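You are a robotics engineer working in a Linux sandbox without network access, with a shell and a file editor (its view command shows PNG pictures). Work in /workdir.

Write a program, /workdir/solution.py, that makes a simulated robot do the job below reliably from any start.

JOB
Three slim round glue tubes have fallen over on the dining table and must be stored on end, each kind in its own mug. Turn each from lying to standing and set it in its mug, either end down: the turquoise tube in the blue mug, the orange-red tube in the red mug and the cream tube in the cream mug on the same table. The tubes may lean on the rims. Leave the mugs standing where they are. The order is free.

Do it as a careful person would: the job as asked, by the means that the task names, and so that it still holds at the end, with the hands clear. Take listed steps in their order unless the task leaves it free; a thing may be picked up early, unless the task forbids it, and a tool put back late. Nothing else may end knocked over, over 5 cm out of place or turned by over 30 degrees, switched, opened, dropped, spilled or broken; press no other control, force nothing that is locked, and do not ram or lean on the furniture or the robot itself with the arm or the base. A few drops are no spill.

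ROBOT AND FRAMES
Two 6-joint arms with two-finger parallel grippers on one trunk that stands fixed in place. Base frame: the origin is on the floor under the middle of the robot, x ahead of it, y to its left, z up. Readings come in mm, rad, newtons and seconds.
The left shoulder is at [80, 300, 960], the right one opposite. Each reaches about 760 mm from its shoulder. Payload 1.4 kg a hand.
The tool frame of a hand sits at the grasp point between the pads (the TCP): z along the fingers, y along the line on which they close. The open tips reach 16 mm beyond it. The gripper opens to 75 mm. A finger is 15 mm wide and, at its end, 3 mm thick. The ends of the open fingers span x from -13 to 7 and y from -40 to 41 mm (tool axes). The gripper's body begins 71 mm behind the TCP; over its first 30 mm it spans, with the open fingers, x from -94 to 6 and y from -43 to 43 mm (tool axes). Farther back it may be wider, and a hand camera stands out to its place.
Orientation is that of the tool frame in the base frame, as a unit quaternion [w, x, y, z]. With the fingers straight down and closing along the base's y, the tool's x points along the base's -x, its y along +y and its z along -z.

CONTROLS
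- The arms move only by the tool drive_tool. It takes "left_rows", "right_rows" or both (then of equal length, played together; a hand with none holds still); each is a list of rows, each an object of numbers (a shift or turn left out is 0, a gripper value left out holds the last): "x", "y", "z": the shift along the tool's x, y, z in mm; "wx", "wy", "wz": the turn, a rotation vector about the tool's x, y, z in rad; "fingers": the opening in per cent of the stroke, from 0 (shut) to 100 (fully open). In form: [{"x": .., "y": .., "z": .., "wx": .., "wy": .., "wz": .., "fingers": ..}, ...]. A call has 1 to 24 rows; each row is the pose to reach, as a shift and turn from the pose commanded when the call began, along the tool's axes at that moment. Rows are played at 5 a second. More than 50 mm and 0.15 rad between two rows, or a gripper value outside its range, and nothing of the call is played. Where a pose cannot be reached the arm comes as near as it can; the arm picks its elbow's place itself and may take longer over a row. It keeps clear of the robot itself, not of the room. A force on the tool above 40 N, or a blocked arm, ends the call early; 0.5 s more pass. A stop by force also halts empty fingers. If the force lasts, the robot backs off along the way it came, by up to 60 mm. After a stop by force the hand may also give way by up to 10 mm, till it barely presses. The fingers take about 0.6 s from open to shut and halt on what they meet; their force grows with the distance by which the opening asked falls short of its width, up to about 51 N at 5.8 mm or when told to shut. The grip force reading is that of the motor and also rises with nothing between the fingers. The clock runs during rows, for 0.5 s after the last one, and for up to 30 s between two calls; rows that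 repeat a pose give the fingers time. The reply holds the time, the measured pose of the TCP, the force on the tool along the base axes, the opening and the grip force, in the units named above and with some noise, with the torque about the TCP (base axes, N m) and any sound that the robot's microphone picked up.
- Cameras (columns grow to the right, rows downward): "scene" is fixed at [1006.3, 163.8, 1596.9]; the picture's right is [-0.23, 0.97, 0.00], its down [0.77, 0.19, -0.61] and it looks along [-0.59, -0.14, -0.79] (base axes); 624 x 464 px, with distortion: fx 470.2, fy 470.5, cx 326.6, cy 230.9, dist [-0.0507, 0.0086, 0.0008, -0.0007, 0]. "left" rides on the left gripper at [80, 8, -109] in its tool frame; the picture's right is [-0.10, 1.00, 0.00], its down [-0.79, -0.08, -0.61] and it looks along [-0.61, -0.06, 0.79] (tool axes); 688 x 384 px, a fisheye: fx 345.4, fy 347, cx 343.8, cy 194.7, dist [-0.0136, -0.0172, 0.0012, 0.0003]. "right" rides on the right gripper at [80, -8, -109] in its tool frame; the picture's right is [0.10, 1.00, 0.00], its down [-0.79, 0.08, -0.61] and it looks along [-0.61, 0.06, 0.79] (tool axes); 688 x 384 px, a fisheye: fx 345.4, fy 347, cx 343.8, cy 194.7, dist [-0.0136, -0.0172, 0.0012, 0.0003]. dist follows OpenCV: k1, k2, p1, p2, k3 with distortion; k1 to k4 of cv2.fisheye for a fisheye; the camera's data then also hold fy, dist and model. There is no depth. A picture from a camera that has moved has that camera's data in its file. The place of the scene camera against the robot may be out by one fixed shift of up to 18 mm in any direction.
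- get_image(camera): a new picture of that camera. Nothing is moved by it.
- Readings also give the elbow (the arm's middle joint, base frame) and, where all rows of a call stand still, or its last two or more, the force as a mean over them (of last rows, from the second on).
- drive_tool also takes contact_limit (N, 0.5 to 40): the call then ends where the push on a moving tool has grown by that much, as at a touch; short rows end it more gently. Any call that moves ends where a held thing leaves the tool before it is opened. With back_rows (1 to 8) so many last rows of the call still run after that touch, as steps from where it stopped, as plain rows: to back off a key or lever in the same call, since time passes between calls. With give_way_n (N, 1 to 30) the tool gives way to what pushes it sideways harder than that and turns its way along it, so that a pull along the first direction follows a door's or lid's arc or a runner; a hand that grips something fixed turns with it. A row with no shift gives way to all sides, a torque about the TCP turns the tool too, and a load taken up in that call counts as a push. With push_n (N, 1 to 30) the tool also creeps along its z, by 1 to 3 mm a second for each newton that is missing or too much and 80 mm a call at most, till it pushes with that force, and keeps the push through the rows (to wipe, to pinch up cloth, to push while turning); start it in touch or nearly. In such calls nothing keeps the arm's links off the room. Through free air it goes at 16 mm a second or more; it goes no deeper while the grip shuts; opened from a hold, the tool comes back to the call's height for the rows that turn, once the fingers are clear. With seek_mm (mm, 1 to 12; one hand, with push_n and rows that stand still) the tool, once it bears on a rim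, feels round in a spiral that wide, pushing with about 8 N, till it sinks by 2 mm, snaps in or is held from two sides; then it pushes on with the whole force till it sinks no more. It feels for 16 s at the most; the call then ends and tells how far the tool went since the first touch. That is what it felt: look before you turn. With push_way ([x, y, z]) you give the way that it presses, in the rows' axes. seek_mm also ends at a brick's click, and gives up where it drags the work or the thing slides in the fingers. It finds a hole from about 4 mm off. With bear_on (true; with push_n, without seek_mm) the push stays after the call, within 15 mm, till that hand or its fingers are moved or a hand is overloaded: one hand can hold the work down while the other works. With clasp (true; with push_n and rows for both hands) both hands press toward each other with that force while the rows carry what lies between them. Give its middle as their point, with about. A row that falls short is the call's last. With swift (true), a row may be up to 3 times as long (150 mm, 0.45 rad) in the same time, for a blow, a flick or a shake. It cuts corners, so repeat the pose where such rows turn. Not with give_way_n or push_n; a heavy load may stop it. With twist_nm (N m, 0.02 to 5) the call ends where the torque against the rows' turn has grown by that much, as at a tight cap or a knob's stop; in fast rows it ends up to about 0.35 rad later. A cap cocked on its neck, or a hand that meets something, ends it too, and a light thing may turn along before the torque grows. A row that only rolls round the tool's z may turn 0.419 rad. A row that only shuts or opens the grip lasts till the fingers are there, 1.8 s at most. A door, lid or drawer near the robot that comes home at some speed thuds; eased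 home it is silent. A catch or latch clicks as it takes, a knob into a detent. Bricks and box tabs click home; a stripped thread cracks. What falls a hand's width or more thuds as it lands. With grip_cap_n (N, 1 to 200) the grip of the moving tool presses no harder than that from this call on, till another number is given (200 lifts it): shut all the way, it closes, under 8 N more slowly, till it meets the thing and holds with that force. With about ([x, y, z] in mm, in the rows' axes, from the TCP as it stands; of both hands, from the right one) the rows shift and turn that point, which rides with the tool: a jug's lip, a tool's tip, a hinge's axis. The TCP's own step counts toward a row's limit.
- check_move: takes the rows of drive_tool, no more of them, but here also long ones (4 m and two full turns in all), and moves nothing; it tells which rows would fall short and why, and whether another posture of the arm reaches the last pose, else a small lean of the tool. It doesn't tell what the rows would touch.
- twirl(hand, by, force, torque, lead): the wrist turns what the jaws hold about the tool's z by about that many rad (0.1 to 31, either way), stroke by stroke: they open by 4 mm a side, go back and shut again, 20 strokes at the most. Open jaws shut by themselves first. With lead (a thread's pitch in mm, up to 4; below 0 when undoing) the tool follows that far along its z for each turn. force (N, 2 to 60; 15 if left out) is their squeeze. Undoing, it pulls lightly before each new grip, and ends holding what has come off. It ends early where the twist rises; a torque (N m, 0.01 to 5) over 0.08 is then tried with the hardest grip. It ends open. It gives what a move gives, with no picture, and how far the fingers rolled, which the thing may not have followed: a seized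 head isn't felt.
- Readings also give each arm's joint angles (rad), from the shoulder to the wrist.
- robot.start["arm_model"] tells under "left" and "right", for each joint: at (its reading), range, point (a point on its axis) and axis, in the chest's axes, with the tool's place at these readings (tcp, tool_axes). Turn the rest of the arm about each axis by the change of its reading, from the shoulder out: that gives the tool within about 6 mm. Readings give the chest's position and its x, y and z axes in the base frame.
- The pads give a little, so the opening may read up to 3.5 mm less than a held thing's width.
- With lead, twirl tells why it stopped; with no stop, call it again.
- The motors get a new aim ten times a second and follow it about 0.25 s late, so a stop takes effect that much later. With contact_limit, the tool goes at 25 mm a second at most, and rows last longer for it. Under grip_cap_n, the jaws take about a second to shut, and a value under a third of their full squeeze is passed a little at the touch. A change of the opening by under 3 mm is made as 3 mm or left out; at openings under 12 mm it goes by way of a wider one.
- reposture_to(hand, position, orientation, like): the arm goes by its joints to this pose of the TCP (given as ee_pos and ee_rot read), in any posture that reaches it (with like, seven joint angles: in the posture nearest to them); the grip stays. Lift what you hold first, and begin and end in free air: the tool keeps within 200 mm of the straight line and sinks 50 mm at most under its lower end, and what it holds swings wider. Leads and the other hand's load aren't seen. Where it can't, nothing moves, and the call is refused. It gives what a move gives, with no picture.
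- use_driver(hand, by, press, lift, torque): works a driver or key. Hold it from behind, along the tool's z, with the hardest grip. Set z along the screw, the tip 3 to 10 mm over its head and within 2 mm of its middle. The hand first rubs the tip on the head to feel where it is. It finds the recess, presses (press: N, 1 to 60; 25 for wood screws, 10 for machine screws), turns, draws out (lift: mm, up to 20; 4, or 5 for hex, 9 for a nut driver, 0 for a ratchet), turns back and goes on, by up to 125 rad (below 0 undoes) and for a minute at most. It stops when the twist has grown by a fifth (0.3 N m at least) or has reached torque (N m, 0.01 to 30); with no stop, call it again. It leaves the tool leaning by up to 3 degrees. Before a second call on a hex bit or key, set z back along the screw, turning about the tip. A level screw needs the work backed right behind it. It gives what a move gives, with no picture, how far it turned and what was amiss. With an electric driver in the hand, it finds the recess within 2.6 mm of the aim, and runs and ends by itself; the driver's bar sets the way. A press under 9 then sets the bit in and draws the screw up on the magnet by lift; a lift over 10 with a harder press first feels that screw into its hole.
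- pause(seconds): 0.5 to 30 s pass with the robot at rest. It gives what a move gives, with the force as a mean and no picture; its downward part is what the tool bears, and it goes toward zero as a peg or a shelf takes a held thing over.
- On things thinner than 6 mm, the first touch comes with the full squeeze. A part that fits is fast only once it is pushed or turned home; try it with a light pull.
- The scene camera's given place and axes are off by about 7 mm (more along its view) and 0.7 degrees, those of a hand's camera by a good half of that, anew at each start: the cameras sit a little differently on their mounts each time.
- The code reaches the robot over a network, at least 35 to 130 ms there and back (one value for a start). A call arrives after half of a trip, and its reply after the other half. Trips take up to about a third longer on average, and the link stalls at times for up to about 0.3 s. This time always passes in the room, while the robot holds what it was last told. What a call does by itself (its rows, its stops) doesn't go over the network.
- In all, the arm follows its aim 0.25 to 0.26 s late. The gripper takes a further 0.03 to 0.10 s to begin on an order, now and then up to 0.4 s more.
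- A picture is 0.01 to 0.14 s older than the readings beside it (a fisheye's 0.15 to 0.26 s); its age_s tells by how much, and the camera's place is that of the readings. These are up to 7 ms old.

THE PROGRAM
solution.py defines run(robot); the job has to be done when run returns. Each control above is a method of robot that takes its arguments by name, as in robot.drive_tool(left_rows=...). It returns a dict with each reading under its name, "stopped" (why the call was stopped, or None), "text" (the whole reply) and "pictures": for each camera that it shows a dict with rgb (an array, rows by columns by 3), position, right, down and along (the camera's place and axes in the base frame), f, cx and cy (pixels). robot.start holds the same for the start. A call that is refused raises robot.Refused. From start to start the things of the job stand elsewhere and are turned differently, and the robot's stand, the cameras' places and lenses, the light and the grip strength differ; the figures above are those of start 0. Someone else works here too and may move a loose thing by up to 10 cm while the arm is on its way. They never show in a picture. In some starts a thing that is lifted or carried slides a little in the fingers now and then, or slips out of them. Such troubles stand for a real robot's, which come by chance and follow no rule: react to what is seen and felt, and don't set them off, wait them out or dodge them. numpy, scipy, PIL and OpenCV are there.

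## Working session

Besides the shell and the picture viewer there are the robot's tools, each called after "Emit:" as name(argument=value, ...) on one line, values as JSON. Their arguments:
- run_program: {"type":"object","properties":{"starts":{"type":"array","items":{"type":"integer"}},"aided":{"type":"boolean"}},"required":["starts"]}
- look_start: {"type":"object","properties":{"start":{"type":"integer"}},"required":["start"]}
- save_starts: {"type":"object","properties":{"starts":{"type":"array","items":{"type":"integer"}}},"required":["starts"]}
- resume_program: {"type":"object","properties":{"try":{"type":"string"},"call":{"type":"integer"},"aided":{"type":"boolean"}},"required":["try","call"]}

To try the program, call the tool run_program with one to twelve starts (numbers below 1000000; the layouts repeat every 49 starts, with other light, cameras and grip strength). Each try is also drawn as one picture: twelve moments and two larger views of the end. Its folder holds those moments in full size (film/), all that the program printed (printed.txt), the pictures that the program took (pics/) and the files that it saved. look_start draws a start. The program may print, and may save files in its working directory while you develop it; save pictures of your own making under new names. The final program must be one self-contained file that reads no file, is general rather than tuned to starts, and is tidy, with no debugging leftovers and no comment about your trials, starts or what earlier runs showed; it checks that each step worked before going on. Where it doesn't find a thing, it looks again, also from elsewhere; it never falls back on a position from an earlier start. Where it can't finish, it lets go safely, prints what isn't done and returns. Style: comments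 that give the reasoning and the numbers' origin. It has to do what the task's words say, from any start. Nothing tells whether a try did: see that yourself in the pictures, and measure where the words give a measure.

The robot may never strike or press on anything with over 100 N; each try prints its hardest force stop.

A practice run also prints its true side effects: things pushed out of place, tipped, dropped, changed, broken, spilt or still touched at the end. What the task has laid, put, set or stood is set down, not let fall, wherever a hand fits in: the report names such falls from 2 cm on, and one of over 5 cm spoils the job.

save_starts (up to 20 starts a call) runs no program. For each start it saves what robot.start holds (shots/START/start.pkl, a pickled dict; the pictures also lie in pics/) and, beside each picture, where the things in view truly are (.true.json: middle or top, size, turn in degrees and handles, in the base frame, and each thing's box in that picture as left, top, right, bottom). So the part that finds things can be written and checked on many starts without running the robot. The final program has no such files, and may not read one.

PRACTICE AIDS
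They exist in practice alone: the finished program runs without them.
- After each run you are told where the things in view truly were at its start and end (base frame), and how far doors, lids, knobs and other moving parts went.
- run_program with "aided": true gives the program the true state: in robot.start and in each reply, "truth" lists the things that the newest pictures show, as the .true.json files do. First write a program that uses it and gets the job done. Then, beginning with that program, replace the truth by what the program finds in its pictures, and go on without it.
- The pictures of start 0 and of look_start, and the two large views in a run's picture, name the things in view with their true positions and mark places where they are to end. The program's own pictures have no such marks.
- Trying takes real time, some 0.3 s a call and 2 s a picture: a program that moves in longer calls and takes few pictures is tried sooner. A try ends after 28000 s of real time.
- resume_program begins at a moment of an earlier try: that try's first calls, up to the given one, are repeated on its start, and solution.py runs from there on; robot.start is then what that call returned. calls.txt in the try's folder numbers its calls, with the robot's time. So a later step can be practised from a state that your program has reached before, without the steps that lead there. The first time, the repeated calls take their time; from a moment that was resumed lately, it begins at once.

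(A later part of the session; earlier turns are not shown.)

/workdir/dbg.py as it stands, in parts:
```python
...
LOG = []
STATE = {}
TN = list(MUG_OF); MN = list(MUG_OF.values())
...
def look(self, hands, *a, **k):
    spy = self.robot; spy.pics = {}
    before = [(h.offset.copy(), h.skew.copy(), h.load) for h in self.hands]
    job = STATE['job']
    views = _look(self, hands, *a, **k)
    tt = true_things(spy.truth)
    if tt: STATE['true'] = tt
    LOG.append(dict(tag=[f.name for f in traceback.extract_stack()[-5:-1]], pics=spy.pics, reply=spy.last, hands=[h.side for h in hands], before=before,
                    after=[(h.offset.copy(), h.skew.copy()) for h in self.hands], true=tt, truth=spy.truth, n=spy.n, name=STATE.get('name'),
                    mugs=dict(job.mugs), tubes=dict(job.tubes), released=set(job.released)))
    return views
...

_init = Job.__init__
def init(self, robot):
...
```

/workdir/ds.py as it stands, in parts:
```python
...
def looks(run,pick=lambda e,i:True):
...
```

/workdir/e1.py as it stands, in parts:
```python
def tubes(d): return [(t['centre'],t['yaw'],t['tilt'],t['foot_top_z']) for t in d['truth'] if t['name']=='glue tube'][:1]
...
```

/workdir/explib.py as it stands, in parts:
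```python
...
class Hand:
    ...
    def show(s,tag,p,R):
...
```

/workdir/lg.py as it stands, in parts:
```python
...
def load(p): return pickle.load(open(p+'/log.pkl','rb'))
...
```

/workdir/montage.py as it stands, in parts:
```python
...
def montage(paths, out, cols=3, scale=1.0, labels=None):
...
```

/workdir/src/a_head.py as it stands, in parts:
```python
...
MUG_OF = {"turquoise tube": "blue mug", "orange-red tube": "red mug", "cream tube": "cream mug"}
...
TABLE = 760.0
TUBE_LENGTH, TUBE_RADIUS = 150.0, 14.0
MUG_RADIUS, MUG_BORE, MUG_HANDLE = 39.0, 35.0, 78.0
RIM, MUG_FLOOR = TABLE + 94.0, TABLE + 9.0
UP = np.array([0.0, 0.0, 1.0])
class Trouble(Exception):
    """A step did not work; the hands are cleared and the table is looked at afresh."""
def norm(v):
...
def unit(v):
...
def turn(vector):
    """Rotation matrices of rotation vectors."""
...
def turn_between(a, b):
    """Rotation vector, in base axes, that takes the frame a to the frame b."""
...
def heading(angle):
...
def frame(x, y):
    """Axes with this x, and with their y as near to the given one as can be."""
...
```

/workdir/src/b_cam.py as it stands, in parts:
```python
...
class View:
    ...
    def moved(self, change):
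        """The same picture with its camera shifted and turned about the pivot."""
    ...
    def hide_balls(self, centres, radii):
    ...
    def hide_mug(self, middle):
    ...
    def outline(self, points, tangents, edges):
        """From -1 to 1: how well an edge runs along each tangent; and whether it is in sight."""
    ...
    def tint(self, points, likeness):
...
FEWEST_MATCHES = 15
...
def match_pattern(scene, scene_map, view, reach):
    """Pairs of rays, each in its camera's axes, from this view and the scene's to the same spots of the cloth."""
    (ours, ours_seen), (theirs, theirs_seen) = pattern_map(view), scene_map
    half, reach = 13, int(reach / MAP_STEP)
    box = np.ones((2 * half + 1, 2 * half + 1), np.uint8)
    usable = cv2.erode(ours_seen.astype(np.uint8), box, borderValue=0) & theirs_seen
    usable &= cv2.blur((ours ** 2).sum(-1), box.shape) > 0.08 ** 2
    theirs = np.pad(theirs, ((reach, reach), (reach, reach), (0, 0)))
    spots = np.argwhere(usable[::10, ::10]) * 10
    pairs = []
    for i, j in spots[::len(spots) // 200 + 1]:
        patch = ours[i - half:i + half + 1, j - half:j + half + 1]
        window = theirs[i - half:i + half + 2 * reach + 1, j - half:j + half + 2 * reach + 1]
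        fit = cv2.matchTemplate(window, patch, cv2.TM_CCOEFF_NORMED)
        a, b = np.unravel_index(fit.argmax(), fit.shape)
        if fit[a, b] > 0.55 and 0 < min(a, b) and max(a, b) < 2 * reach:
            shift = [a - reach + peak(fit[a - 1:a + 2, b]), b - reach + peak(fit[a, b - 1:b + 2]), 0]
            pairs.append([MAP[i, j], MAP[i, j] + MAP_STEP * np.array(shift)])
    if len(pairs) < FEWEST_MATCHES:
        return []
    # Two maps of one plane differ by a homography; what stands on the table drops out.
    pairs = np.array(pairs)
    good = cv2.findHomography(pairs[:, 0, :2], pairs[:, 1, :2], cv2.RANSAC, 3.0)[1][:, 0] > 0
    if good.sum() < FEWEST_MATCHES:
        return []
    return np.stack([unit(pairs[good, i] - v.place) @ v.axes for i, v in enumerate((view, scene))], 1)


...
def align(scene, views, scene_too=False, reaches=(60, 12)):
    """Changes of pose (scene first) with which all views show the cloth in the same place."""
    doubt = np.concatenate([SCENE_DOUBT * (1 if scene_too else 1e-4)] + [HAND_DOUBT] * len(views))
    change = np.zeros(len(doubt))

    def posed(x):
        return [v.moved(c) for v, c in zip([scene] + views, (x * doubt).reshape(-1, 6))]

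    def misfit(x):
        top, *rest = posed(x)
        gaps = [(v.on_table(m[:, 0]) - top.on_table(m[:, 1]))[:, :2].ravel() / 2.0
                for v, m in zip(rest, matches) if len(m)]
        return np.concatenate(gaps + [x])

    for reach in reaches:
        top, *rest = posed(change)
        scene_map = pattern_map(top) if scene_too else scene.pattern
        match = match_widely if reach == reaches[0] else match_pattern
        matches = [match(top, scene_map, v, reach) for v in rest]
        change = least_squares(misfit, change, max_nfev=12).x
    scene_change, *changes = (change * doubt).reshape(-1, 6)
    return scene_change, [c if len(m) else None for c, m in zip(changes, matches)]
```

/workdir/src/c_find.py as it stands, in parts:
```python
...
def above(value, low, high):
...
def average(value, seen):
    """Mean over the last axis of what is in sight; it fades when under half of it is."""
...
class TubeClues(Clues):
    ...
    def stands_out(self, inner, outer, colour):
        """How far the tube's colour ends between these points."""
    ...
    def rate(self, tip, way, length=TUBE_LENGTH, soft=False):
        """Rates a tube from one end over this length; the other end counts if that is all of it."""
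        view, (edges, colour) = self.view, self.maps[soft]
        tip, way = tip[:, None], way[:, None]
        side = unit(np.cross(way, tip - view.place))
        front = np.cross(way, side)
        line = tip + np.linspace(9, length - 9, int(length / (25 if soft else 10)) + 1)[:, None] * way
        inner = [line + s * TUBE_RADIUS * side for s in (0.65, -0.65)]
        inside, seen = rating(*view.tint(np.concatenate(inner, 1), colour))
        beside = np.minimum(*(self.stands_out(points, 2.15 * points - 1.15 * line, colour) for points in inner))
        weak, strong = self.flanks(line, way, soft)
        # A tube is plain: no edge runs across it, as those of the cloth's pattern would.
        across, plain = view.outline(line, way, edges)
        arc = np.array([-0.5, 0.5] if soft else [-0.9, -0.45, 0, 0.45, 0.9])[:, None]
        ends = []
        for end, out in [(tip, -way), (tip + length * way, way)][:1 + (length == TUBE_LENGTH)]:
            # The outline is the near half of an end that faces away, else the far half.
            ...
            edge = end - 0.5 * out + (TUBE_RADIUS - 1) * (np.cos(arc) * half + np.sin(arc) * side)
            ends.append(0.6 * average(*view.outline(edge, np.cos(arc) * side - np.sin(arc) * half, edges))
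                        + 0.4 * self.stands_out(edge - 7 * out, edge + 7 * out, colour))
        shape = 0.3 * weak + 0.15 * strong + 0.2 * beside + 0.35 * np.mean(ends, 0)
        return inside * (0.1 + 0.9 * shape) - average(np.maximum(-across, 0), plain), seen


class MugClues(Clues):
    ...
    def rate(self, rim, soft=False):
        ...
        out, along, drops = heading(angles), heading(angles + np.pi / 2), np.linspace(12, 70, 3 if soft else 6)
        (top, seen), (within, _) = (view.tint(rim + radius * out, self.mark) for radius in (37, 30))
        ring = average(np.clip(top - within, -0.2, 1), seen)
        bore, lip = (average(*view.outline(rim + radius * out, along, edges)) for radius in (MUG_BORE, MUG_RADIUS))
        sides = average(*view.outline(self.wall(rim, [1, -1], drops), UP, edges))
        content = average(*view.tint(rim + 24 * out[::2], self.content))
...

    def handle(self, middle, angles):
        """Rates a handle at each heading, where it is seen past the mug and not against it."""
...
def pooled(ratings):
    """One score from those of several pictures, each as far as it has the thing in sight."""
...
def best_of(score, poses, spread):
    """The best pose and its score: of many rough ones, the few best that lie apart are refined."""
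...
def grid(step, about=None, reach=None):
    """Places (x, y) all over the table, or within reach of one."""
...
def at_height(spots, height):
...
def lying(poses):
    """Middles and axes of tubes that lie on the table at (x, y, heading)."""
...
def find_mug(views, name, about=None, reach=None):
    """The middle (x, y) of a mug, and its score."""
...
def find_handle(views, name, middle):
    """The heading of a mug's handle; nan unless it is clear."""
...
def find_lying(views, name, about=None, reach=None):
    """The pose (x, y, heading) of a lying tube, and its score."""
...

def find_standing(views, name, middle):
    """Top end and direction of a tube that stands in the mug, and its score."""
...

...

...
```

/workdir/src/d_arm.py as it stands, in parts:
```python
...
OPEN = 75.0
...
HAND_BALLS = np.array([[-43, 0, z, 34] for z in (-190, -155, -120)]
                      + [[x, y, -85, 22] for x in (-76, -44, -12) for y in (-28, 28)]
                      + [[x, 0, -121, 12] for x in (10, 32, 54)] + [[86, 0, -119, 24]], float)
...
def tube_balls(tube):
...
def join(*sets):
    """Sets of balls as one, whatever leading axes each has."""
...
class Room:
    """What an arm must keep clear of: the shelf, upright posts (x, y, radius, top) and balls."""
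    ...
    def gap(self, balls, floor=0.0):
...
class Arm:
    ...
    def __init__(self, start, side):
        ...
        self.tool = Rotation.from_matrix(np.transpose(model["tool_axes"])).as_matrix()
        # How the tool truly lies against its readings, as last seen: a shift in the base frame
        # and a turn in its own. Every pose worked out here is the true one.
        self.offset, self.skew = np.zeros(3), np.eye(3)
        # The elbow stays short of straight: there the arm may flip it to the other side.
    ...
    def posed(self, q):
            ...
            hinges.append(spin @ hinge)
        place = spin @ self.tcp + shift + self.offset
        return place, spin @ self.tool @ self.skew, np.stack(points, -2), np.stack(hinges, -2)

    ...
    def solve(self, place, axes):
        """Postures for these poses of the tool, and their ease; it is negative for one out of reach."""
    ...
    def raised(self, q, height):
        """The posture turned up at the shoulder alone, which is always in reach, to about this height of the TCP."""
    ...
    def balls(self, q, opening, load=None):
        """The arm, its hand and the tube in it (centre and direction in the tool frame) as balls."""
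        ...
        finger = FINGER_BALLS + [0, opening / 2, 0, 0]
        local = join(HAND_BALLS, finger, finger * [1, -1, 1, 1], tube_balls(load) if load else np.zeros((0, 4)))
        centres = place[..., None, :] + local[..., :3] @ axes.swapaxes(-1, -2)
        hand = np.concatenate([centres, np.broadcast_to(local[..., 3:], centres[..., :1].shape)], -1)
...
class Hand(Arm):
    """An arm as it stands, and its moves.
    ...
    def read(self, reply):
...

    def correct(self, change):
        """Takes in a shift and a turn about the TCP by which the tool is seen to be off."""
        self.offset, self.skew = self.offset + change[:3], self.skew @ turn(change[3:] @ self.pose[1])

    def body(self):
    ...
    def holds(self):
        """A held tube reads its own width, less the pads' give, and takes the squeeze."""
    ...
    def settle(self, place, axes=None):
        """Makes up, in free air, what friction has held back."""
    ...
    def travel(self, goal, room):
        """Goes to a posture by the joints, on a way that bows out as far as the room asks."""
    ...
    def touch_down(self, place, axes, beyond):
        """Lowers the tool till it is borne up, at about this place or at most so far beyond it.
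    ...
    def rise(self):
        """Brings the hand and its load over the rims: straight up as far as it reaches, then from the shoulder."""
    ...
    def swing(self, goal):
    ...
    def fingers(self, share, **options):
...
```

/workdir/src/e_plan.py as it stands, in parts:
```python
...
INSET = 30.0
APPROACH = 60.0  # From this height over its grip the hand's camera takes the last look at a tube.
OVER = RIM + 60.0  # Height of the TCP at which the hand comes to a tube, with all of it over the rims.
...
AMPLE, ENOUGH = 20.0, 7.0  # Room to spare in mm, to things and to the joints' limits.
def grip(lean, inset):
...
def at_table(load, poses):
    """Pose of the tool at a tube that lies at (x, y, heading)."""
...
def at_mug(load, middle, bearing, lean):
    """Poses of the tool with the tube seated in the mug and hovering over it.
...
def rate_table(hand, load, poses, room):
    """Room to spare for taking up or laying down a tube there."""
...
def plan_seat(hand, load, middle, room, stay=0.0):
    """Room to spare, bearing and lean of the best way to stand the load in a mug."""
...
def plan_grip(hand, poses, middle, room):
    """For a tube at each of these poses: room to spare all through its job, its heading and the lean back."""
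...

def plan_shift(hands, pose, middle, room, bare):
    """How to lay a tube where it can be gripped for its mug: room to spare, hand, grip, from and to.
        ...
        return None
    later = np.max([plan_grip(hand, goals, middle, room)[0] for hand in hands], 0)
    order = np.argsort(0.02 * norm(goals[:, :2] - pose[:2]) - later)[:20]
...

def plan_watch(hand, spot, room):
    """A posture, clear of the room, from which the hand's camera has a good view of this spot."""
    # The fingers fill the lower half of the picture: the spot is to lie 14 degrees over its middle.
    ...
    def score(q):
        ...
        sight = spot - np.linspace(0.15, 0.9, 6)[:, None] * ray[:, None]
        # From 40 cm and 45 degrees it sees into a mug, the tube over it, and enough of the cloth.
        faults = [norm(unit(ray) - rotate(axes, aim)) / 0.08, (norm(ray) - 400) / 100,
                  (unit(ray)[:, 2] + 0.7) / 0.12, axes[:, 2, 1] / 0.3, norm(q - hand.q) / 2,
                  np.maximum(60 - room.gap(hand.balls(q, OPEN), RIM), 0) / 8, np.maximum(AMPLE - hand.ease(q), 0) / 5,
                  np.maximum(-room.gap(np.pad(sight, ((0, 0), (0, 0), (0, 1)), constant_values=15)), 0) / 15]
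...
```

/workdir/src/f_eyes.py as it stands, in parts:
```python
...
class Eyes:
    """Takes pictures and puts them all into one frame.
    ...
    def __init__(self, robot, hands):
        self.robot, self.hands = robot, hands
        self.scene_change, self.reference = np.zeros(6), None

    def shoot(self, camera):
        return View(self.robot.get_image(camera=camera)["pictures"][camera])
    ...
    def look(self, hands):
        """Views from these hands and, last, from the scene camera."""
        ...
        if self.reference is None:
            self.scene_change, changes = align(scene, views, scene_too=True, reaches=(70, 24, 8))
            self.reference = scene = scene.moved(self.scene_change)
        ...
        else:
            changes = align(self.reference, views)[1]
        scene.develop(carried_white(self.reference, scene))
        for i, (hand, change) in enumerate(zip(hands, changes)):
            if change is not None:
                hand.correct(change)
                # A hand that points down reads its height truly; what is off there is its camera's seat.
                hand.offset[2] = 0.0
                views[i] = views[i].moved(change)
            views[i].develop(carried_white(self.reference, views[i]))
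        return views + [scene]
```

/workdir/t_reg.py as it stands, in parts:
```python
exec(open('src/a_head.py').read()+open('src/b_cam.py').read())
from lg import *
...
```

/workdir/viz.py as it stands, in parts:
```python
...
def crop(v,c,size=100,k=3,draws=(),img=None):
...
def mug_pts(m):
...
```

View /workdir/v/a.png

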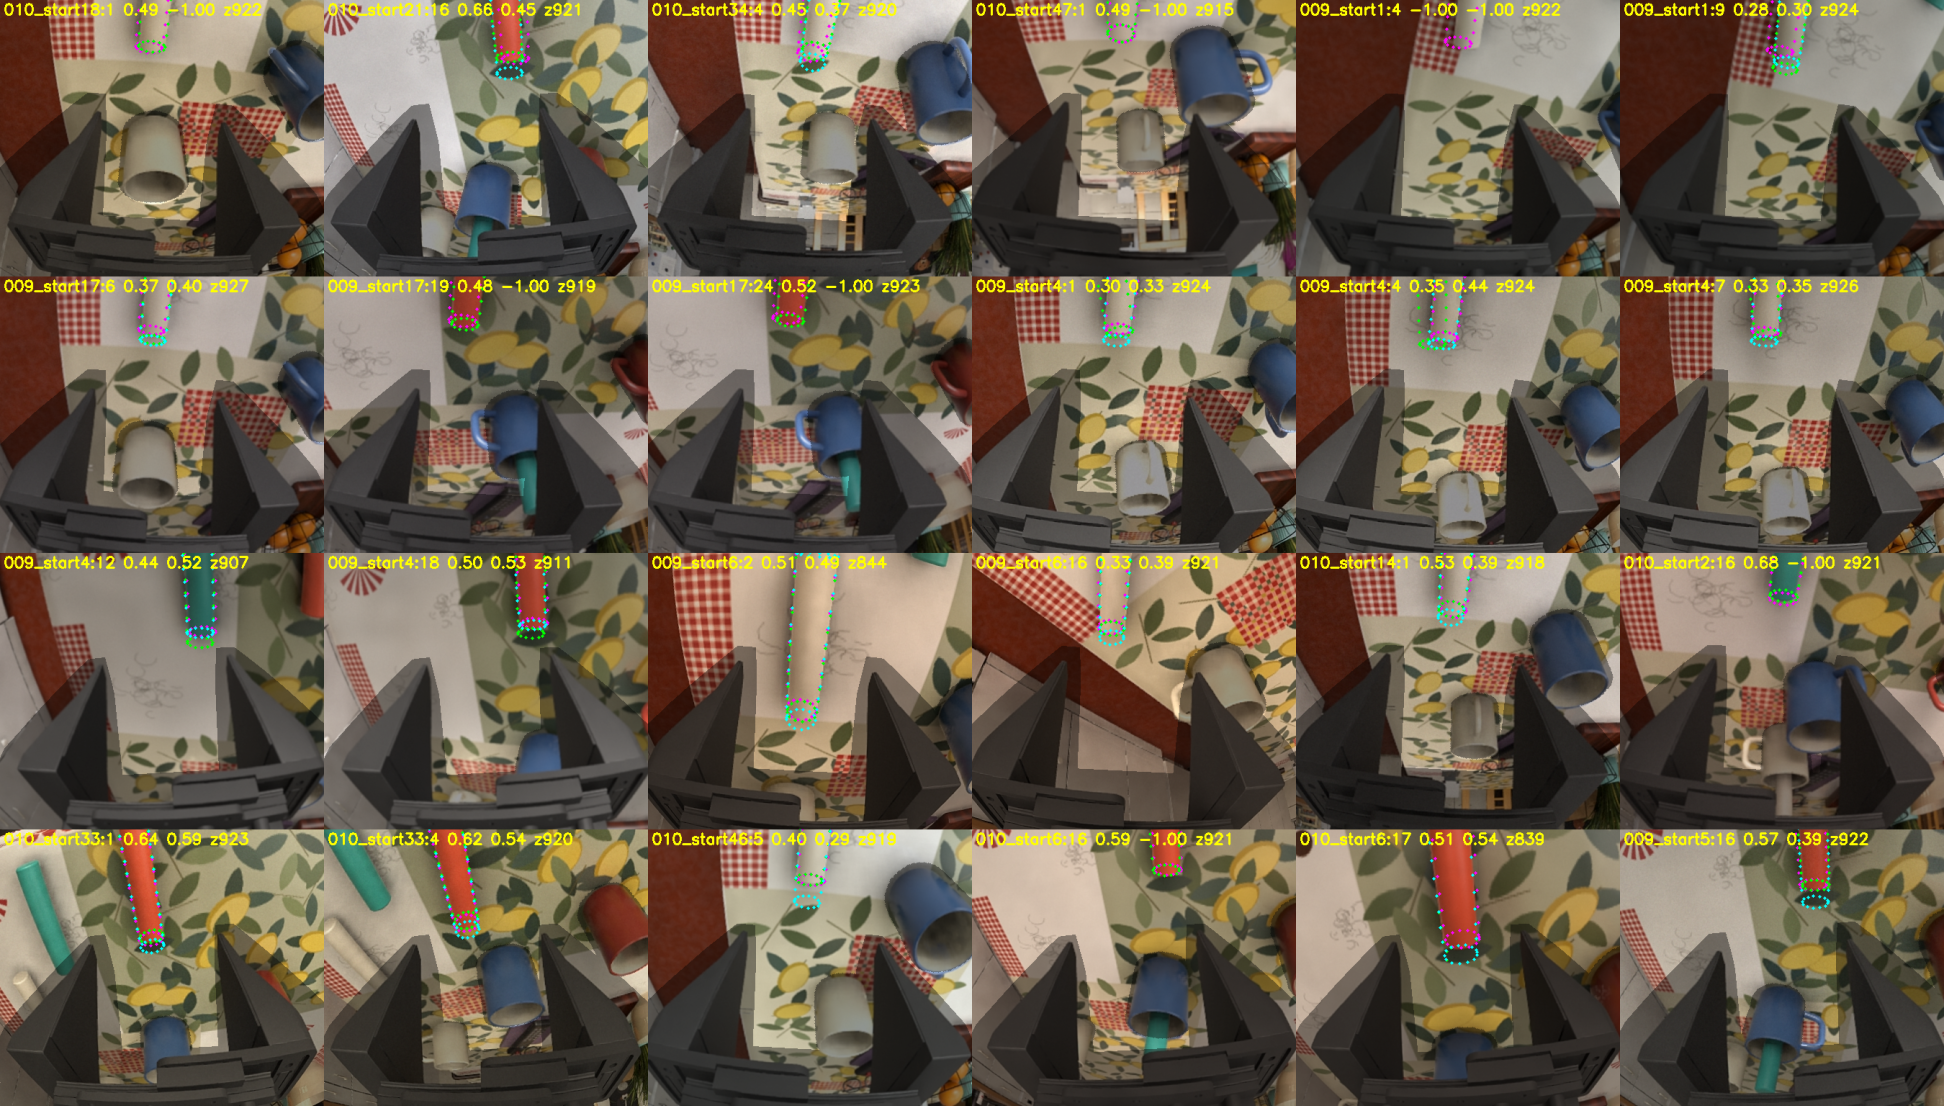

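```bash
cd /workdir && python - <<'E'
s=open('src/c_find.py').read()
s=s.replace("""            ends.append(0.6 * average(*view.outline(edge, np.cos(arc) * side - np.sin(arc) * half, edges))
                        + 0.4 * self.stands_out(edge - 7 * out, edge + 7 * out, colour))
""","""            sharp = average(*view.outline(edge, np.cos(arc) * side - np.sin(arc) * half, edges))
            filled = view.tint(edge - 5 * out, colour)[0].mean(-1)
            ends.append(filled * (0.5 * sharp + 0.5 * self.stands_out(edge - 5 * out, edge + 5 * out, colour)))
""")
open('src/c_find.py','w').write(s)
E
cat > t11.py <<'E'
from ds import *
from viz import *
from montage import montage
F=pickle.load(open('ev0.pkl','rb'))+pickle.load(open('ev1.pkl','rb'))
G=sorted([f for f in F if f['name']=='cream mug'],key=lambda f:-f['false']); ims=[];lab=[];done=set()
for f in G:
    if f['run'] in done or len(done)>=8: continue
    done.add(f['run'])
    for i,e,job,vs in looks('runs/'+f['run'],lambda e,i:i==f['i']):
        c=e['true']['cream mug']; ws=[copy.copy(v) for v in vs]
        for w in ws: w.hide_balls(np.r_[c[:2],820][None]+40*unit(w.place-np.r_[c[:2],820]),np.array([60.]))
        m,val=find_mug(ws,'cream mug',c,2000 if i==0 else 130); rim=np.r_[m,RIM]
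        for v in ws[-2:]:
            s=MugClues(v,'cream mug').rate(rim[None]); sz=max(60,v.focal[0]*230/norm(rim-v.place))
            ims.append(cv2.resize(crop(v,rim,sz,220/sz,[(mug_pts(m)[30:],(255,0,255))]),(220,220))); lab.append('%.2f/%.1f'%(s[0][0],s[1][0]))
montage(ims,'v/a.png',cols=8,labels=lab)
E
python t11.py
```

```text
(no output)
```

View /workdir/v/a.png

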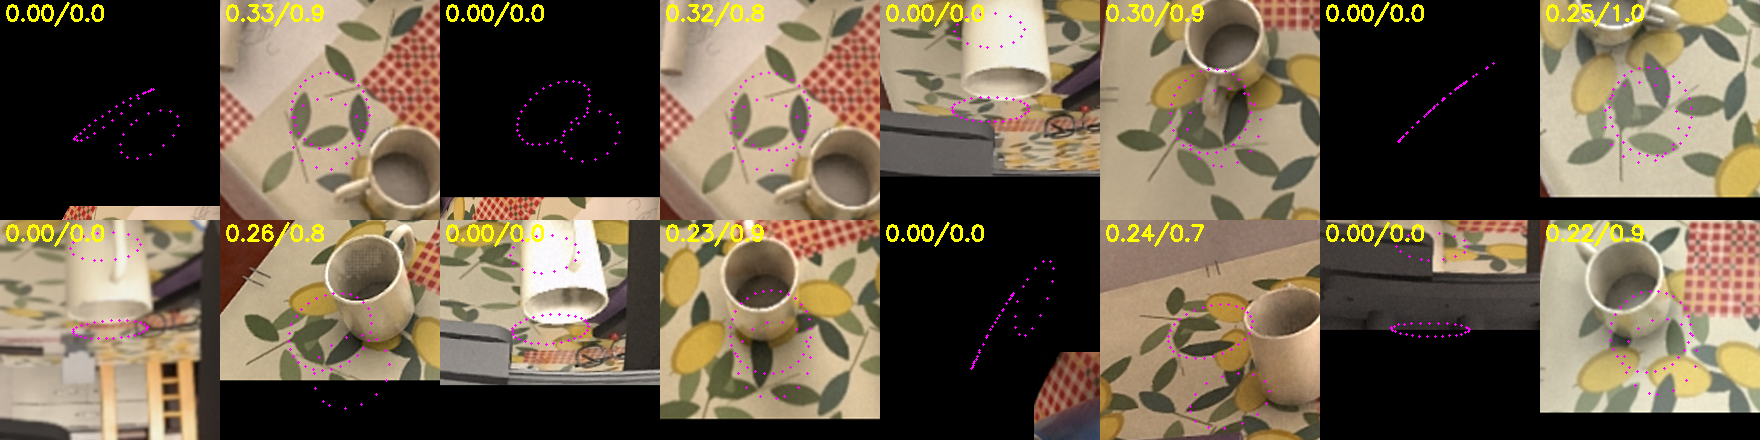

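```bash
cd /workdir && python - <<'E'
def edit(f,*pairs):
    s=open('src/'+f).read()
    for a,b in pairs:
        assert s.count(a)==1,(f,a,s.count(a)); s=s.replace(a,b)
    open('src/'+f,'w').write(s)

edit('b_cam.py',("""    good = cv2.findHomography(pairs[:, 0, :2], pairs[:, 1, :2], cv2.RANSAC, 3.0)[1][:, 0] > 0
    if good.sum() < FEWEST_MATCHES:
        return []
    return np.stack([unit(pairs[good, i] - v.place)""","""    mapping, good = cv2.findHomography(pairs[:, 0, :2], pairs[:, 1, :2], cv2.RANSAC, 3.0)
    if mapping is None or good.sum() < FEWEST_MATCHES:
        return []
    return np.stack([unit(pairs[good[:, 0] > 0, i] - v.place)"""),
('''    """Changes of pose (scene first) with which all views show the cloth in the same place."""''',
 '''    """Changes of pose with which all pictures show the cloth in the same place, and the spots matched.

    A view that can't be matched gets None for its change.
    """'''),
("""    return scene_change, [c if len(m) else None for c, m in zip(changes, matches)]""",
"""    spots = [scene.moved(scene_change).on_table(m[:, 1])[:, :2] for m in matches if len(m)]
    return scene_change, [c if len(m) else None for c, m in zip(changes, matches)], spots"""))

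s=open('src/c_find.py').read()
s=s[:s.index("def find_standing(")]+'''def refind(find, views, name, known, sure, reach=None):
    """Where a thing is, or None: it is looked for where it was, and then farther afield."""
    pose, score = (None, 0.0) if known is None else find(views, name, known, 20)
    if score < 1.2 * sure:
        # To be believed to have moved, it must show clearly better at the new place.
        other, better = find(views, name, known if reach else None, reach)
        if better > max(sure, score + 0.12):
            return other
    return pose if score > 0.75 * sure else None


def witnessed(clues, tip, way, length):
    """Whether two pictures show the tube just there, from directions 25 degrees apart or more."""
    rays = [unit(tip - clue.view.place) for clue in clues if np.multiply(*clue.rate(tip[None], way[None], length)) > 0.2]
    return any(a @ b < 0.9 for a, b in itertools.combinations(rays, 2))


def find_standing(views, name, middle):
    """The score of a tube that stands in the mug, and whether two pictures bear it out."""
    clues = [TubeClues(view, name) for view in views]
    play, shown = MUG_BORE - TUBE_RADIUS, TUBE_LENGTH - (RIM - MUG_FLOOR)

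    def tube(offsets):
        """Its top and its direction, from where its axis crosses the mug's floor and its mouth."""
        foot, mouth = (at_height(middle[:2] + offsets[..., i:i + 2], z) for i, z in ((0, MUG_FLOOR), (2, RIM)))
        way = unit(foot - mouth)
        return foot - (TUBE_LENGTH + TUBE_RADIUS * norm(way[..., :2]))[..., None] * way, way

    def score(offsets, soft=False):
        beyond = np.maximum(norm(offsets.reshape(-1, 2, 2)) - play - 4, 0).sum(-1)
        return pooled([clue.rate(*tube(offsets), shown, soft) for clue in clues]) - 0.03 * beyond

    ways = heading(np.radians(np.arange(0, 360, 8)))[:, :2]
    offsets = np.vstack([np.hstack([foot * ways, mouth * ways]) for foot, mouth in ((-1, 1), (0, 1), (1, 1), (0, 0.4))])
    offsets, value = best_of(score, play * offsets, np.array([5.0, 5.0, 3.0, 3.0]))
    return value, witnessed(clues, *tube(offsets), shown)


def find_held(views, name, foot, way):
    """The foot of a tube that hangs from a hand about here, and the direction down to it; or None."""
    clues = [TubeClues(view, name) for view in views]
    # A hand is up to 3 cm off its readings, and a tube may swing 15 degrees between the pads.
    doubt, shown = np.array([18, 18, 18, 0.12, 0.12]), 100

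    def tube(changes):
        down = unit(way + at_height(changes[..., 3:], 0))
        return foot + changes[..., :3] + shown / 2 * (down - way), -down

    def score(changes, soft=False):
        return pooled([clue.rate(*tube(changes), shown, soft) for clue in clues]) - 0.008 * norm(changes / doubt) ** 2

    changes = np.random.default_rng(0).standard_normal((12000, 5)) * doubt
    tip, up = tube(best_of(score, changes, doubt / 3.5)[0])
    return (tip, -up) if witnessed(clues, tip, up, shown) else None
'''
open('src/c_find.py','w').write(s)
edit('c_find.py',("""        (top, seen), (within, _) = (view.tint(rim + radius * out, self.mark) for radius in (37, 30))
        ring = average(np.clip(top - within, -0.2, 1), seen)
""","""        (top, seen), (within, _) = (view.tint(rim + radius * out, self.mark) for radius in (37, 30))
        # Dark leaves on the cloth make such rings too, but they are green.
        ring = average(np.clip(top - within, -0.2, 1) * above(view.tint(rim + 29 * out, view.colour)[0][..., 1], -0.1, -0.02), seen)
"""))

edit('d_arm.py',("""        # How the tool truly lies against its readings, as last seen: a shift in the base frame
        # and a turn in its own. Every pose worked out here is the true one.
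""","""        # How the tool truly lies against its readings, as last seen: a shift and a turn in its
        # own frame. Every pose worked out here is the true one.
"""),("""        place = spin @ self.tcp + shift + self.offset
""","""        place = spin @ (self.tcp + self.tool @ self.offset) + shift
"""),("""    def correct(self, change):
        \"\"\"Takes in a shift and a turn about the TCP by which the tool is seen to be off.\"\"\"
        self.offset, self.skew = self.offset + change[:3], self.skew @ turn(change[3:] @ self.pose[1])
""","""    def correct(self, place, axes, keep_height=False):
        \"\"\"Takes in the pose in which the tool is seen to be.\"\"\"
        self.offset, self.skew = np.zeros(3), np.eye(3)
        read_place, read_axes = self.pose
        self.offset, self.skew = (place - read_place) * [1, 1, not keep_height] @ read_axes, read_axes.T @ axes
"""),("""        local = join(HAND_BALLS, finger, finger * [1, -1, 1, 1], tube_balls(load) if load else np.zeros((0, 4)))
""","""        tube = tube_balls(load) if load else np.zeros((0, 4))
        tube[:, 3] += 0.15 * norm(tube[:, :3])  # It may swing between the pads.
        local = join(HAND_BALLS, finger, finger * [1, -1, 1, 1], tube)
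"""))

edit('f_eyes.py',("""        self.scene_change, self.reference = np.zeros(6), None
""","""        self.scene_change, self.reference = np.zeros(6), None
        self.cloth = np.zeros((0, 2))  # Spots at which two cameras have seen the flat cloth.
"""),("self.scene_change, changes = align(","self.scene_change, changes, spots = align("),
("""            changes = align(self.reference, views)[1]
""","""            _, changes, spots = align(self.reference, views)
        self.cloth = np.vstack([self.cloth] + spots)
"""),("""                hand.correct(change)
                # A hand that points down reads its height truly; what is off there is its camera's seat.
                hand.offset[2] = 0.0
                views[i] = views[i].moved(change)
""","""                views[i] = views[i].moved(change)
                # A hand that points down reads its height truly; what is off there is its camera's seat.
                hand.correct(views[i].pivot, views[i].axes @ hand.mount[1].T, keep_height=True)
"""))

s=open('src/e_plan.py').read()
a=s.index("def plan_shift("); b=s.index("    later = np.max(")
s=s[:a]+'''def free_poses(hands, pose, room, bare):
    """Poses near this one at which a tube can be laid: as it lies, or pointing at a shoulder.

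    Bare holds points that are known to be on the table; so is then all between them.
    """
    spots = grid(20, pose, 250)
    angles = [np.full(len(spots), pose[2])] + [np.arctan2(*(spots - h.points[0, :2]).T[::-1]) for h in hands]
    poses = np.vstack([np.column_stack([spots, angle]) for angle in angles])
    centre, way = lying(poses)
    corners = np.array([centre + along * way + across * np.cross(UP, way) for along in (-45, 45) for across in (-25, 25)])
    on_table = (Delaunay(bare).find_simplex(corners[..., :2]) >= 0).all(0)
    return poses[on_table & (room.gap(tube_balls((centre, way))) > AMPLE)]


def plan_shift(hands, pose, middle, room, bare):
    """How to lay a tube where it can be gripped for its mug: room to spare, hand, grip, from and to."""
    goals = free_poses(hands, pose, room, bare)
    if not len(goals):
        return None
'''+s[b:]
open('src/e_plan.py','w').write(s)
edit('e_plan.py',('''def plan_watch(hand, spot, room):
    """A posture, clear of the room, from which the hand's camera has a good view of this spot."""''',
'''def plan_watch(hand, spot, room, views):
    """A posture, clear of the room, from which the hand's camera sees this spot well, and otherwise than these views."""'''),
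("""        # From 40 cm and 45 degrees""","""        apart = np.min([norm(unit(ray) - unit(spot - view.place)) for view in views], 0)
        # From 40 cm and 45 degrees"""),
("""axes[:, 2, 1] / 0.3, norm(q - hand.q) / 2,
""","""axes[:, 2, 1] / 0.3, norm(q - hand.q) / 2, np.maximum(0.7 - apart, 0) / 0.15,
"""))
E
cat > src/g_job.py <<'E'


ARMS_APART = np.array([0, 0, 0, 35.0])  # The robot lets its arms come no nearer than this.
GOOD = 12.0  # With less room to spare than this, a tube is first laid where it is easier to take.
GRIP = 30.0  # Newtons: holds a tube by its end, and is well under the fingers' full squeeze.
SURE_MUG, SURE_TUBE = 0.27, 0.42  # Scores that the cloth and the room don't reach by chance.


class Job:
    def __init__(self, robot):
        self.hands = [Hand(robot, "left"), Hand(robot, "right")]
        self.eyes = Eyes(robot, self.hands)
        self.mugs = {}  # Name: x, y and the heading of the handle.
        self.tubes = {}  # Name: x, y and heading of those that lie on the table.
        self.last_at = {}  # Name: where each tube lay last.
        self.released, self.stored = set(), set()  # Tubes let go in their mugs, and those seen there.
        self.shifts = dict.fromkeys(MUG_OF, 0)
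        self.held = None
        self.trodden = np.zeros((0, 2))  # Where tubes have lain.

    def other(self, hand):
        return self.hands[hand is self.hands[0]]

    def room(self, hand, skip=None):
        posts = []
        for tube, mug in MUG_OF.items():
            if mug in self.mugs:
                x, y, angle = self.mugs[mug]
                posts.append([x, y, MUG_RADIUS, RIM])
                if np.isnan(angle):
                    posts.append([x, y, MUG_HANDLE, RIM - 8])
                else:
                    posts += [[x + r * np.cos(angle), y + r * np.sin(angle), 12, RIM - 8] for r in (50, 66)]
                if tube in self.released:
                    # Leaning as far as it can, the tube's top reaches 55 mm from the middle.
                    posts.append([x, y, 55, MUG_FLOOR + TUBE_LENGTH])
            if tube in self.tubes and tube != skip:
                posts += [[x, y, r, z + r] for x, y, z, r in tube_balls(lying(self.tubes[tube]))]
        return Room(posts, self.other(hand).body() + ARMS_APART)

    def bare(self):
        """Points that span free table: the mugs, the tubes' places, and the flat cloth seen about those."""
        cloth = self.eyes.cloth
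        close = norm(cloth[:, None] - self.trodden).min(1) < 110
        return np.vstack([self.trodden, cloth[close]] + [mug[:2] for mug in self.mugs.values()])

    def park(self, hands):
        """Takes hands back and to the side, where they hide nothing and their cameras see the table."""
        for hand in hands:
            hand.rise()
        for hand in sorted(hands, key=lambda h: -h.pose[0][2]):
            out = heading(np.radians(-45.0 if hand.side == "left" else 45.0))
            axes = frame(-unit(out + 0.5 * UP), np.cross(UP, out))
            goal = hand.solve(np.array([340, 0.93 * hand.points[0, 1], 1000]), axes)[0]
            if norm(goal - hand.q) > 0.15:
                hand.travel(goal, self.room(hand))

    def watch(self, hand, spot, views, busy=np.zeros((0, 4))):
        """Points a free hand's camera at a spot from a new side, out of the way of these balls and of the scene camera."""
        sight = spot + np.arange(150, 450, 50)[:, None] * unit(self.eyes.reference.place - spot)
        room = self.room(hand)
        wider = Room(room.posts, join(room.balls, busy + ARMS_APART, np.pad(sight, ((0, 0), (0, 1)), constant_values=-20)))
        hand.travel(plan_watch(hand, spot, wider, views), room)

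    def locate_mugs(self, views, lenient=1.0):
        """Finds the mugs again. Gives those that it saw, and the views less what the mugs hide."""
        seen, past = set(), [copy.copy(view) for view in views]
        for name in MUG_OF.values():
            known = self.mugs.get(name)
            # Someone may move a thing by 10 cm.
            middle = refind(find_mug, views, name, known, lenient * SURE_MUG, None if known is None else 140)
            if middle is not None:
                seen.add(name)
                same = known is not None and norm(middle - known[:2]) < 15 and np.isfinite(known[2])
                self.mugs[name] = np.append(middle, known[2] if same else find_handle(views, name, middle))
        for view, middle in itertools.product(past, self.mugs.values()):
            view.hide_mug(middle)
        return seen, past

    def locate_tube(self, views, name, lenient):
        """Whether the tube is seen, lying on the table or standing in its mug."""
        def stands():
            if MUG_OF[name] not in self.mugs:
                return False
            score, twice = find_standing(views, name, self.mugs[MUG_OF[name]])
            # Once it has been seen there from two sides, one picture will do.
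            return score > 0.25 * lenient and (twice or name in self.stored)

        if name not in self.released or not stands():
            table = [copy.copy(view) for view in views]
            if name in self.released:
                # From one side alone, a tube in its mug can pass for one that lies behind it.
                for view in table:
                    view.hide_balls(at_height(self.mugs[MUG_OF[name]][None], RIM + 20), np.array([55.0]))
            pose = refind(find_lying, table, name, self.last_at.get(name), lenient * SURE_TUBE)
            if pose is not None:
                self.tubes[name] = self.last_at[name] = pose
                self.trodden = np.vstack([self.trodden, tube_balls(lying(pose))[::3, :2]])
                self.released.discard(name)
                self.stored.discard(name)
                return True
            if not stands():
                return False
        self.tubes.pop(name, None)
        self.released.add(name)
        self.stored.add(name)
        return True

    def survey(self):
        """Finds all things afresh; for one that doesn't show, each hand in turn looks from elsewhere."""
        self.park(self.hands)
        views, missing = self.eyes.look(self.hands), list(MUG_OF)
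        for attempt in range(5):
            lenient = 1 - 0.04 * attempt  # The more pictures agree, the less each has to show.
            past = self.locate_mugs(views, lenient)[1]
            missing = [name for name in missing
                       if not self.locate_tube(past, name, lenient) or MUG_OF[name] not in self.mugs]
            if not missing or attempt == 4:
                break
            name = missing[0]
            if name in self.released:
                spot = at_height(self.mugs[MUG_OF[name]], RIM)
            elif name in self.last_at and MUG_OF[name] in self.mugs:
                spot = at_height(self.last_at[name], TABLE)
            else:
                spot = np.array([(400, 650)[attempt // 2], 0, TABLE])
            hand = sorted(self.hands, key=lambda h: norm(spot - h.points[0]))[attempt % 2]
            self.watch(hand, spot, views)
            views += self.eyes.look([hand])[:1]
            self.park([hand])
        for name in missing:
            self.stored.discard(name)
            if MUG_OF[name] in self.mugs:
                self.tubes.pop(name, None)

    def come_over(self, hand, load, pose):
        """Brings a hand, above the rims, over where it is to grip or lay a tube, and gives the views from there."""
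        place, axes = at_table(load, pose)
        hand.travel(hand.raised(hand.solve(place + APPROACH * UP, axes)[0], OVER), self.room(hand))
        return self.locate_mugs(self.eyes.look([hand]))[1]

    def come_near(self, hand, load, pose, name):
        """Lowers it from there to just over the tubes, unless a mug has been put in its way."""
        if rate_table(hand, load, pose, self.room(hand, name)) < -5:
            raise Trouble(f"there is no room for the {hand.side} hand at the {name}")
        place, axes = at_table(load, pose)
        hand.swing(hand.solve(place + APPROACH * UP, axes)[0])

    def take(self, hand, name, load, pose):
        """Grips the tube that lies at this pose, and lifts it over the rims."""
        self.come_over(hand, load, pose)
        self.come_near(hand, load, pose, name)
        # The last look is the hand's own, so what is off in its readings drops out.
        now, score = find_lying(self.locate_mugs(self.eyes.look([hand]))[1], name, pose, 25)
        now[2] -= np.pi * np.round((now[2] - pose[2]) / np.pi)
        if score < 0.8 * SURE_TUBE or norm((now - pose) * [1, 1, 100]) > 25:
            raise Trouble(f"the {name} is not where it was")
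        if rate_table(hand, load, now, self.room(hand, name)) < -5:
            raise Trouble(f"there is no room for the {hand.side} hand at the {name}")
        hand.touch_down(*at_table(load, now), 8)
        hand.fingers(0, grip_cap_n=GRIP)
        if not hand.holds():
            raise Trouble(f"the fingers did not close on the {name}")
        # The fingers have drawn the tube into their middle.
        (place, axes), (centre, way) = hand.pose, lying(now)
        hand.load = (centre - place) @ axes * [1, 0, 1], unit(way @ axes * [1, 0, 1])
        self.held, self.last_at[name] = name, now
        del self.tubes[name]
        hand.rise()

    def lay(self, hand, pose):
        """Lays the held tube on the table."""
        self.come_over(hand, hand.load, pose)
        self.come_near(hand, hand.load, pose, self.held)
        hand.touch_down(*at_table(hand.load, pose), 12)
        self.tubes[self.held] = self.last_at[self.held] = pose
        hand.let_go()

    def sight_load(self, hand, name):
        """Measures the held tube and its mug in the same pictures, from two sides."""
        watcher, views = self.other(hand), []
        for attempt in range(3):
            (place, axes), (centre, way) = hand.pose, hand.load
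            foot = place + axes @ (centre + TUBE_LENGTH / 2 * way)
            if attempt:
                self.watch(watcher, foot, views)
            views = views[:-1] + self.eyes.look([watcher])
            seen, past = self.locate_mugs(views)
            found = find_held(past, name, foot, axes @ way)
            if found and MUG_OF[name] in seen:
                break
        else:
            raise Trouble(f"the {name} can't be made out over its mug")
        # A turn about the closing line is the tube's, between the pads; all else is the hand's.
        foot, down = found
        swung = unit(down @ axes * [1, 0, 1])
        hand.load = turn(np.cross(way, swung)) @ centre, swung
        axes = turn(np.cross(axes @ swung, down)) @ axes
        hand.correct(foot - axes @ (hand.load[0] + TUBE_LENGTH / 2 * swung), axes)

    def stand(self, hand, name):
        """Turns the held tube upright over its mug, centres it there by sight, and sets it down."""
        mug = MUG_OF[name]
        for sightings in range(8):
            room, middle = self.room(hand), self.mugs[mug]
            spare, bearing, lean = plan_seat(hand, hand.load, middle, room, stay=5.0 * bool(sightings))
            if spare < -5:
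                raise Trouble(f"the {mug} can't be reached with this grip")
            seated, hovering, axes = at_mug(hand.load, middle, bearing, lean)
            (place, own), foot = hand.pose, hand.load[0] + TUBE_LENGTH / 2 * hand.load[1]
            # The mouth leaves 21 mm of play all round.
            miss = norm((hovering + axes @ foot - place - own @ foot) * [1, 1, 0.35])
            if sightings and miss < 5 + 0.7 * sightings and norm(turn_between(own, axes)) < 0.1:
                break
            goal = hand.solve(hovering, axes)[0]
            if sightings:
                hand.travel(goal, room)
                hand.settle(hovering, axes)
            else:
                # Until it is measured, the tube may hang 35 mm lower than it should.
                hand.travel(hand.raised(goal, hovering[2] + 35), room)
            self.sight_load(hand, name)
        else:
            raise Trouble(f"the {name} could not be centred over its mug")
        hand.touch_down(seated, axes, 12)
        self.locate_mugs(self.eyes.look([self.other(hand)]))
        if norm(self.mugs[mug][:2] - middle[:2]) > 25:
            raise Trouble(f"the {mug} has been moved from under the {name}")
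        self.released.add(name)
        hand.let_go()

    def store(self, hand, name, lean, pose):
        load, middle, room = grip(lean, np.array(INSET)), self.mugs[MUG_OF[name]], self.room(hand, name)
        _, bearing, tilt = plan_seat(hand, load, middle, room)
        seated, hovering, axes = at_mug(load, middle, bearing, tilt)
        place, own = at_table(load, pose)
        q = hand.solve(np.array([place, place + 130 * UP, hovering, seated]), np.array([own, own, axes, axes]))[0]
        busy = hand.balls(np.vstack([q, (q[1] + q[2]) / 2]), OPEN).reshape(-1, 4)
        self.watch(self.other(hand), at_height(middle, RIM + 20), [self.eyes.reference], busy[busy[:, 3] > 18])
        self.take(hand, name, load, pose)
        self.stand(hand, name)

    def step(self):
        """Stores one tube, or lays it where it can be taken for that. False if nothing can be done."""
        def reach(name):
            return min(norm(self.mugs[MUG_OF[name]][:2] - hand.points[0, :2]) for hand in self.hands)

        # The farthest mug first: then no hand has to reach past a standing tube.
        names = sorted((name for name in self.tubes if MUG_OF[name] in self.mugs), key=reach, reverse=True)
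        for least, name in itertools.product((ENOUGH, 0.0), names):
            pose, middle = self.tubes[name], self.mugs[MUG_OF[name]]
            plans = [[hand] + [part[0] for part in plan_grip(hand, pose[None], middle, self.room(hand, name))]
                     for hand in self.hands]
            hand, spare, angle, lean = max(plans, key=lambda p: p[1] - 0.01 * norm(middle[:2] - p[0].points[0, :2]))
            if spare < (GOOD if self.shifts[name] < 2 else least):
                shift = plan_shift(self.hands, pose, middle, Room(self.room(hand, name).posts), self.bare())
                if shift and shift[0] > max(spare + 4, least):
                    _, hand, load, start, goal = shift
                    self.take(hand, name, load, start)
                    self.lay(hand, goal)
                    self.shifts[name] += 1
                    return True
            if spare >= least:
                self.store(hand, name, lean, np.append(pose[:2], angle))
                return True
        return False

    def clear_hands(self):
        """After trouble: a tube that is still held is laid down near where it was, and the fingers open."""
        for hand in self.hands:
            if hand.load:
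                hand.rise()
                self.park([self.other(hand)])
                room, source = self.room(hand), self.last_at[self.held]
                goals = np.vstack([source, free_poses(self.hands, source, room, self.bare())])
                goals = np.vstack([goals, goals + [0, 0, np.pi]])
                liking = rate_table(hand, hand.load, goals, room) - 0.05 * norm(goals[:, :2] - source[:2])
                self.lay(hand, goals[liking.argmax()])
            elif hand.opening < OPEN - 5:
                hand.let_go()


def run(robot):
    job = Job(robot)
    for turns_left in range(24, -1, -1):
        try:
            job.clear_hands()
            job.survey()
            if turns_left < 3 or not job.step():
                break
        except Trouble as trouble:
            print(f"Trouble: {trouble}.")
    for name, mug in MUG_OF.items():
        if name not in job.stored:
            print(f"Not done: the {name} was not seen to stand in the {mug}.")
E
cat >> src/d_arm.py <<'E'

    def let_go(self):
        self.load = None
        self.fingers(100)
        self.rise()
E
python - <<'E'
s=open('/workdir/dbg.py').read()
s=s.replace("_init = Job.__init__","""def err(tag, name, v):
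    tt = STATE.get('true'); LOG[-1].setdefault('notes', []).append((tag, name, v))
_sv = Job.survey
def sv(self):
    n = len(LOG); _sv(self); tt = STATE.get('true')
    if len(LOG) > n + 1: print(f' [survey +{len(LOG) - n - 1}]', end='')
    for k in (TN + MN) if tt else ():
        if k in MN: e = norm(self.mugs[k][:2] - tt[k][:2]) if k in self.mugs else 999
        elif tt[k][0][2] < 800: e = norm(self.tubes[k][:2] - tt[k][0][:2]) if k in self.tubes else 999
        else: e = 0 if k in self.stored else 999
        if e > 12: print(f' [BAD {k} {e:.0f} #{STATE["spy"].n}]', end='')
        if k in self.mugs and np.cos(self.mugs[k][2] - tt[k][2]) < 0.9: print(f' [handle {k}]', end='')
Job.survey = sv
_sl = Job.sight_load
def sl(self, hand, name):
    n = len(LOG); _sl(self, hand, name); tt = STATE.get('true'); m = MUG_OF[name]
    if len(LOG) > n + 1: print(f' [sight +{len(LOG) - n - 1}]', end='')
    if tt:
        p, a = hand.pose; e = p + a @ hand.load[0] - tt[name][0] - np.r_[self.mugs[m][:2] - tt[m][:2], 0]
        print(f' e{norm(e):.0f}', end='')
    else: print(' s', end='')
Job.sight_load = sl

_init = Job.__init__""")
s=s.replace("released=set(job.released))","released=set(job.released), stored=set(job.stored), last_at=dict(job.last_at))")
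open('/workdir/dbg.py','w').write(s)
E
./build.sh dbg.py && echo ok
```

```text
ok
```

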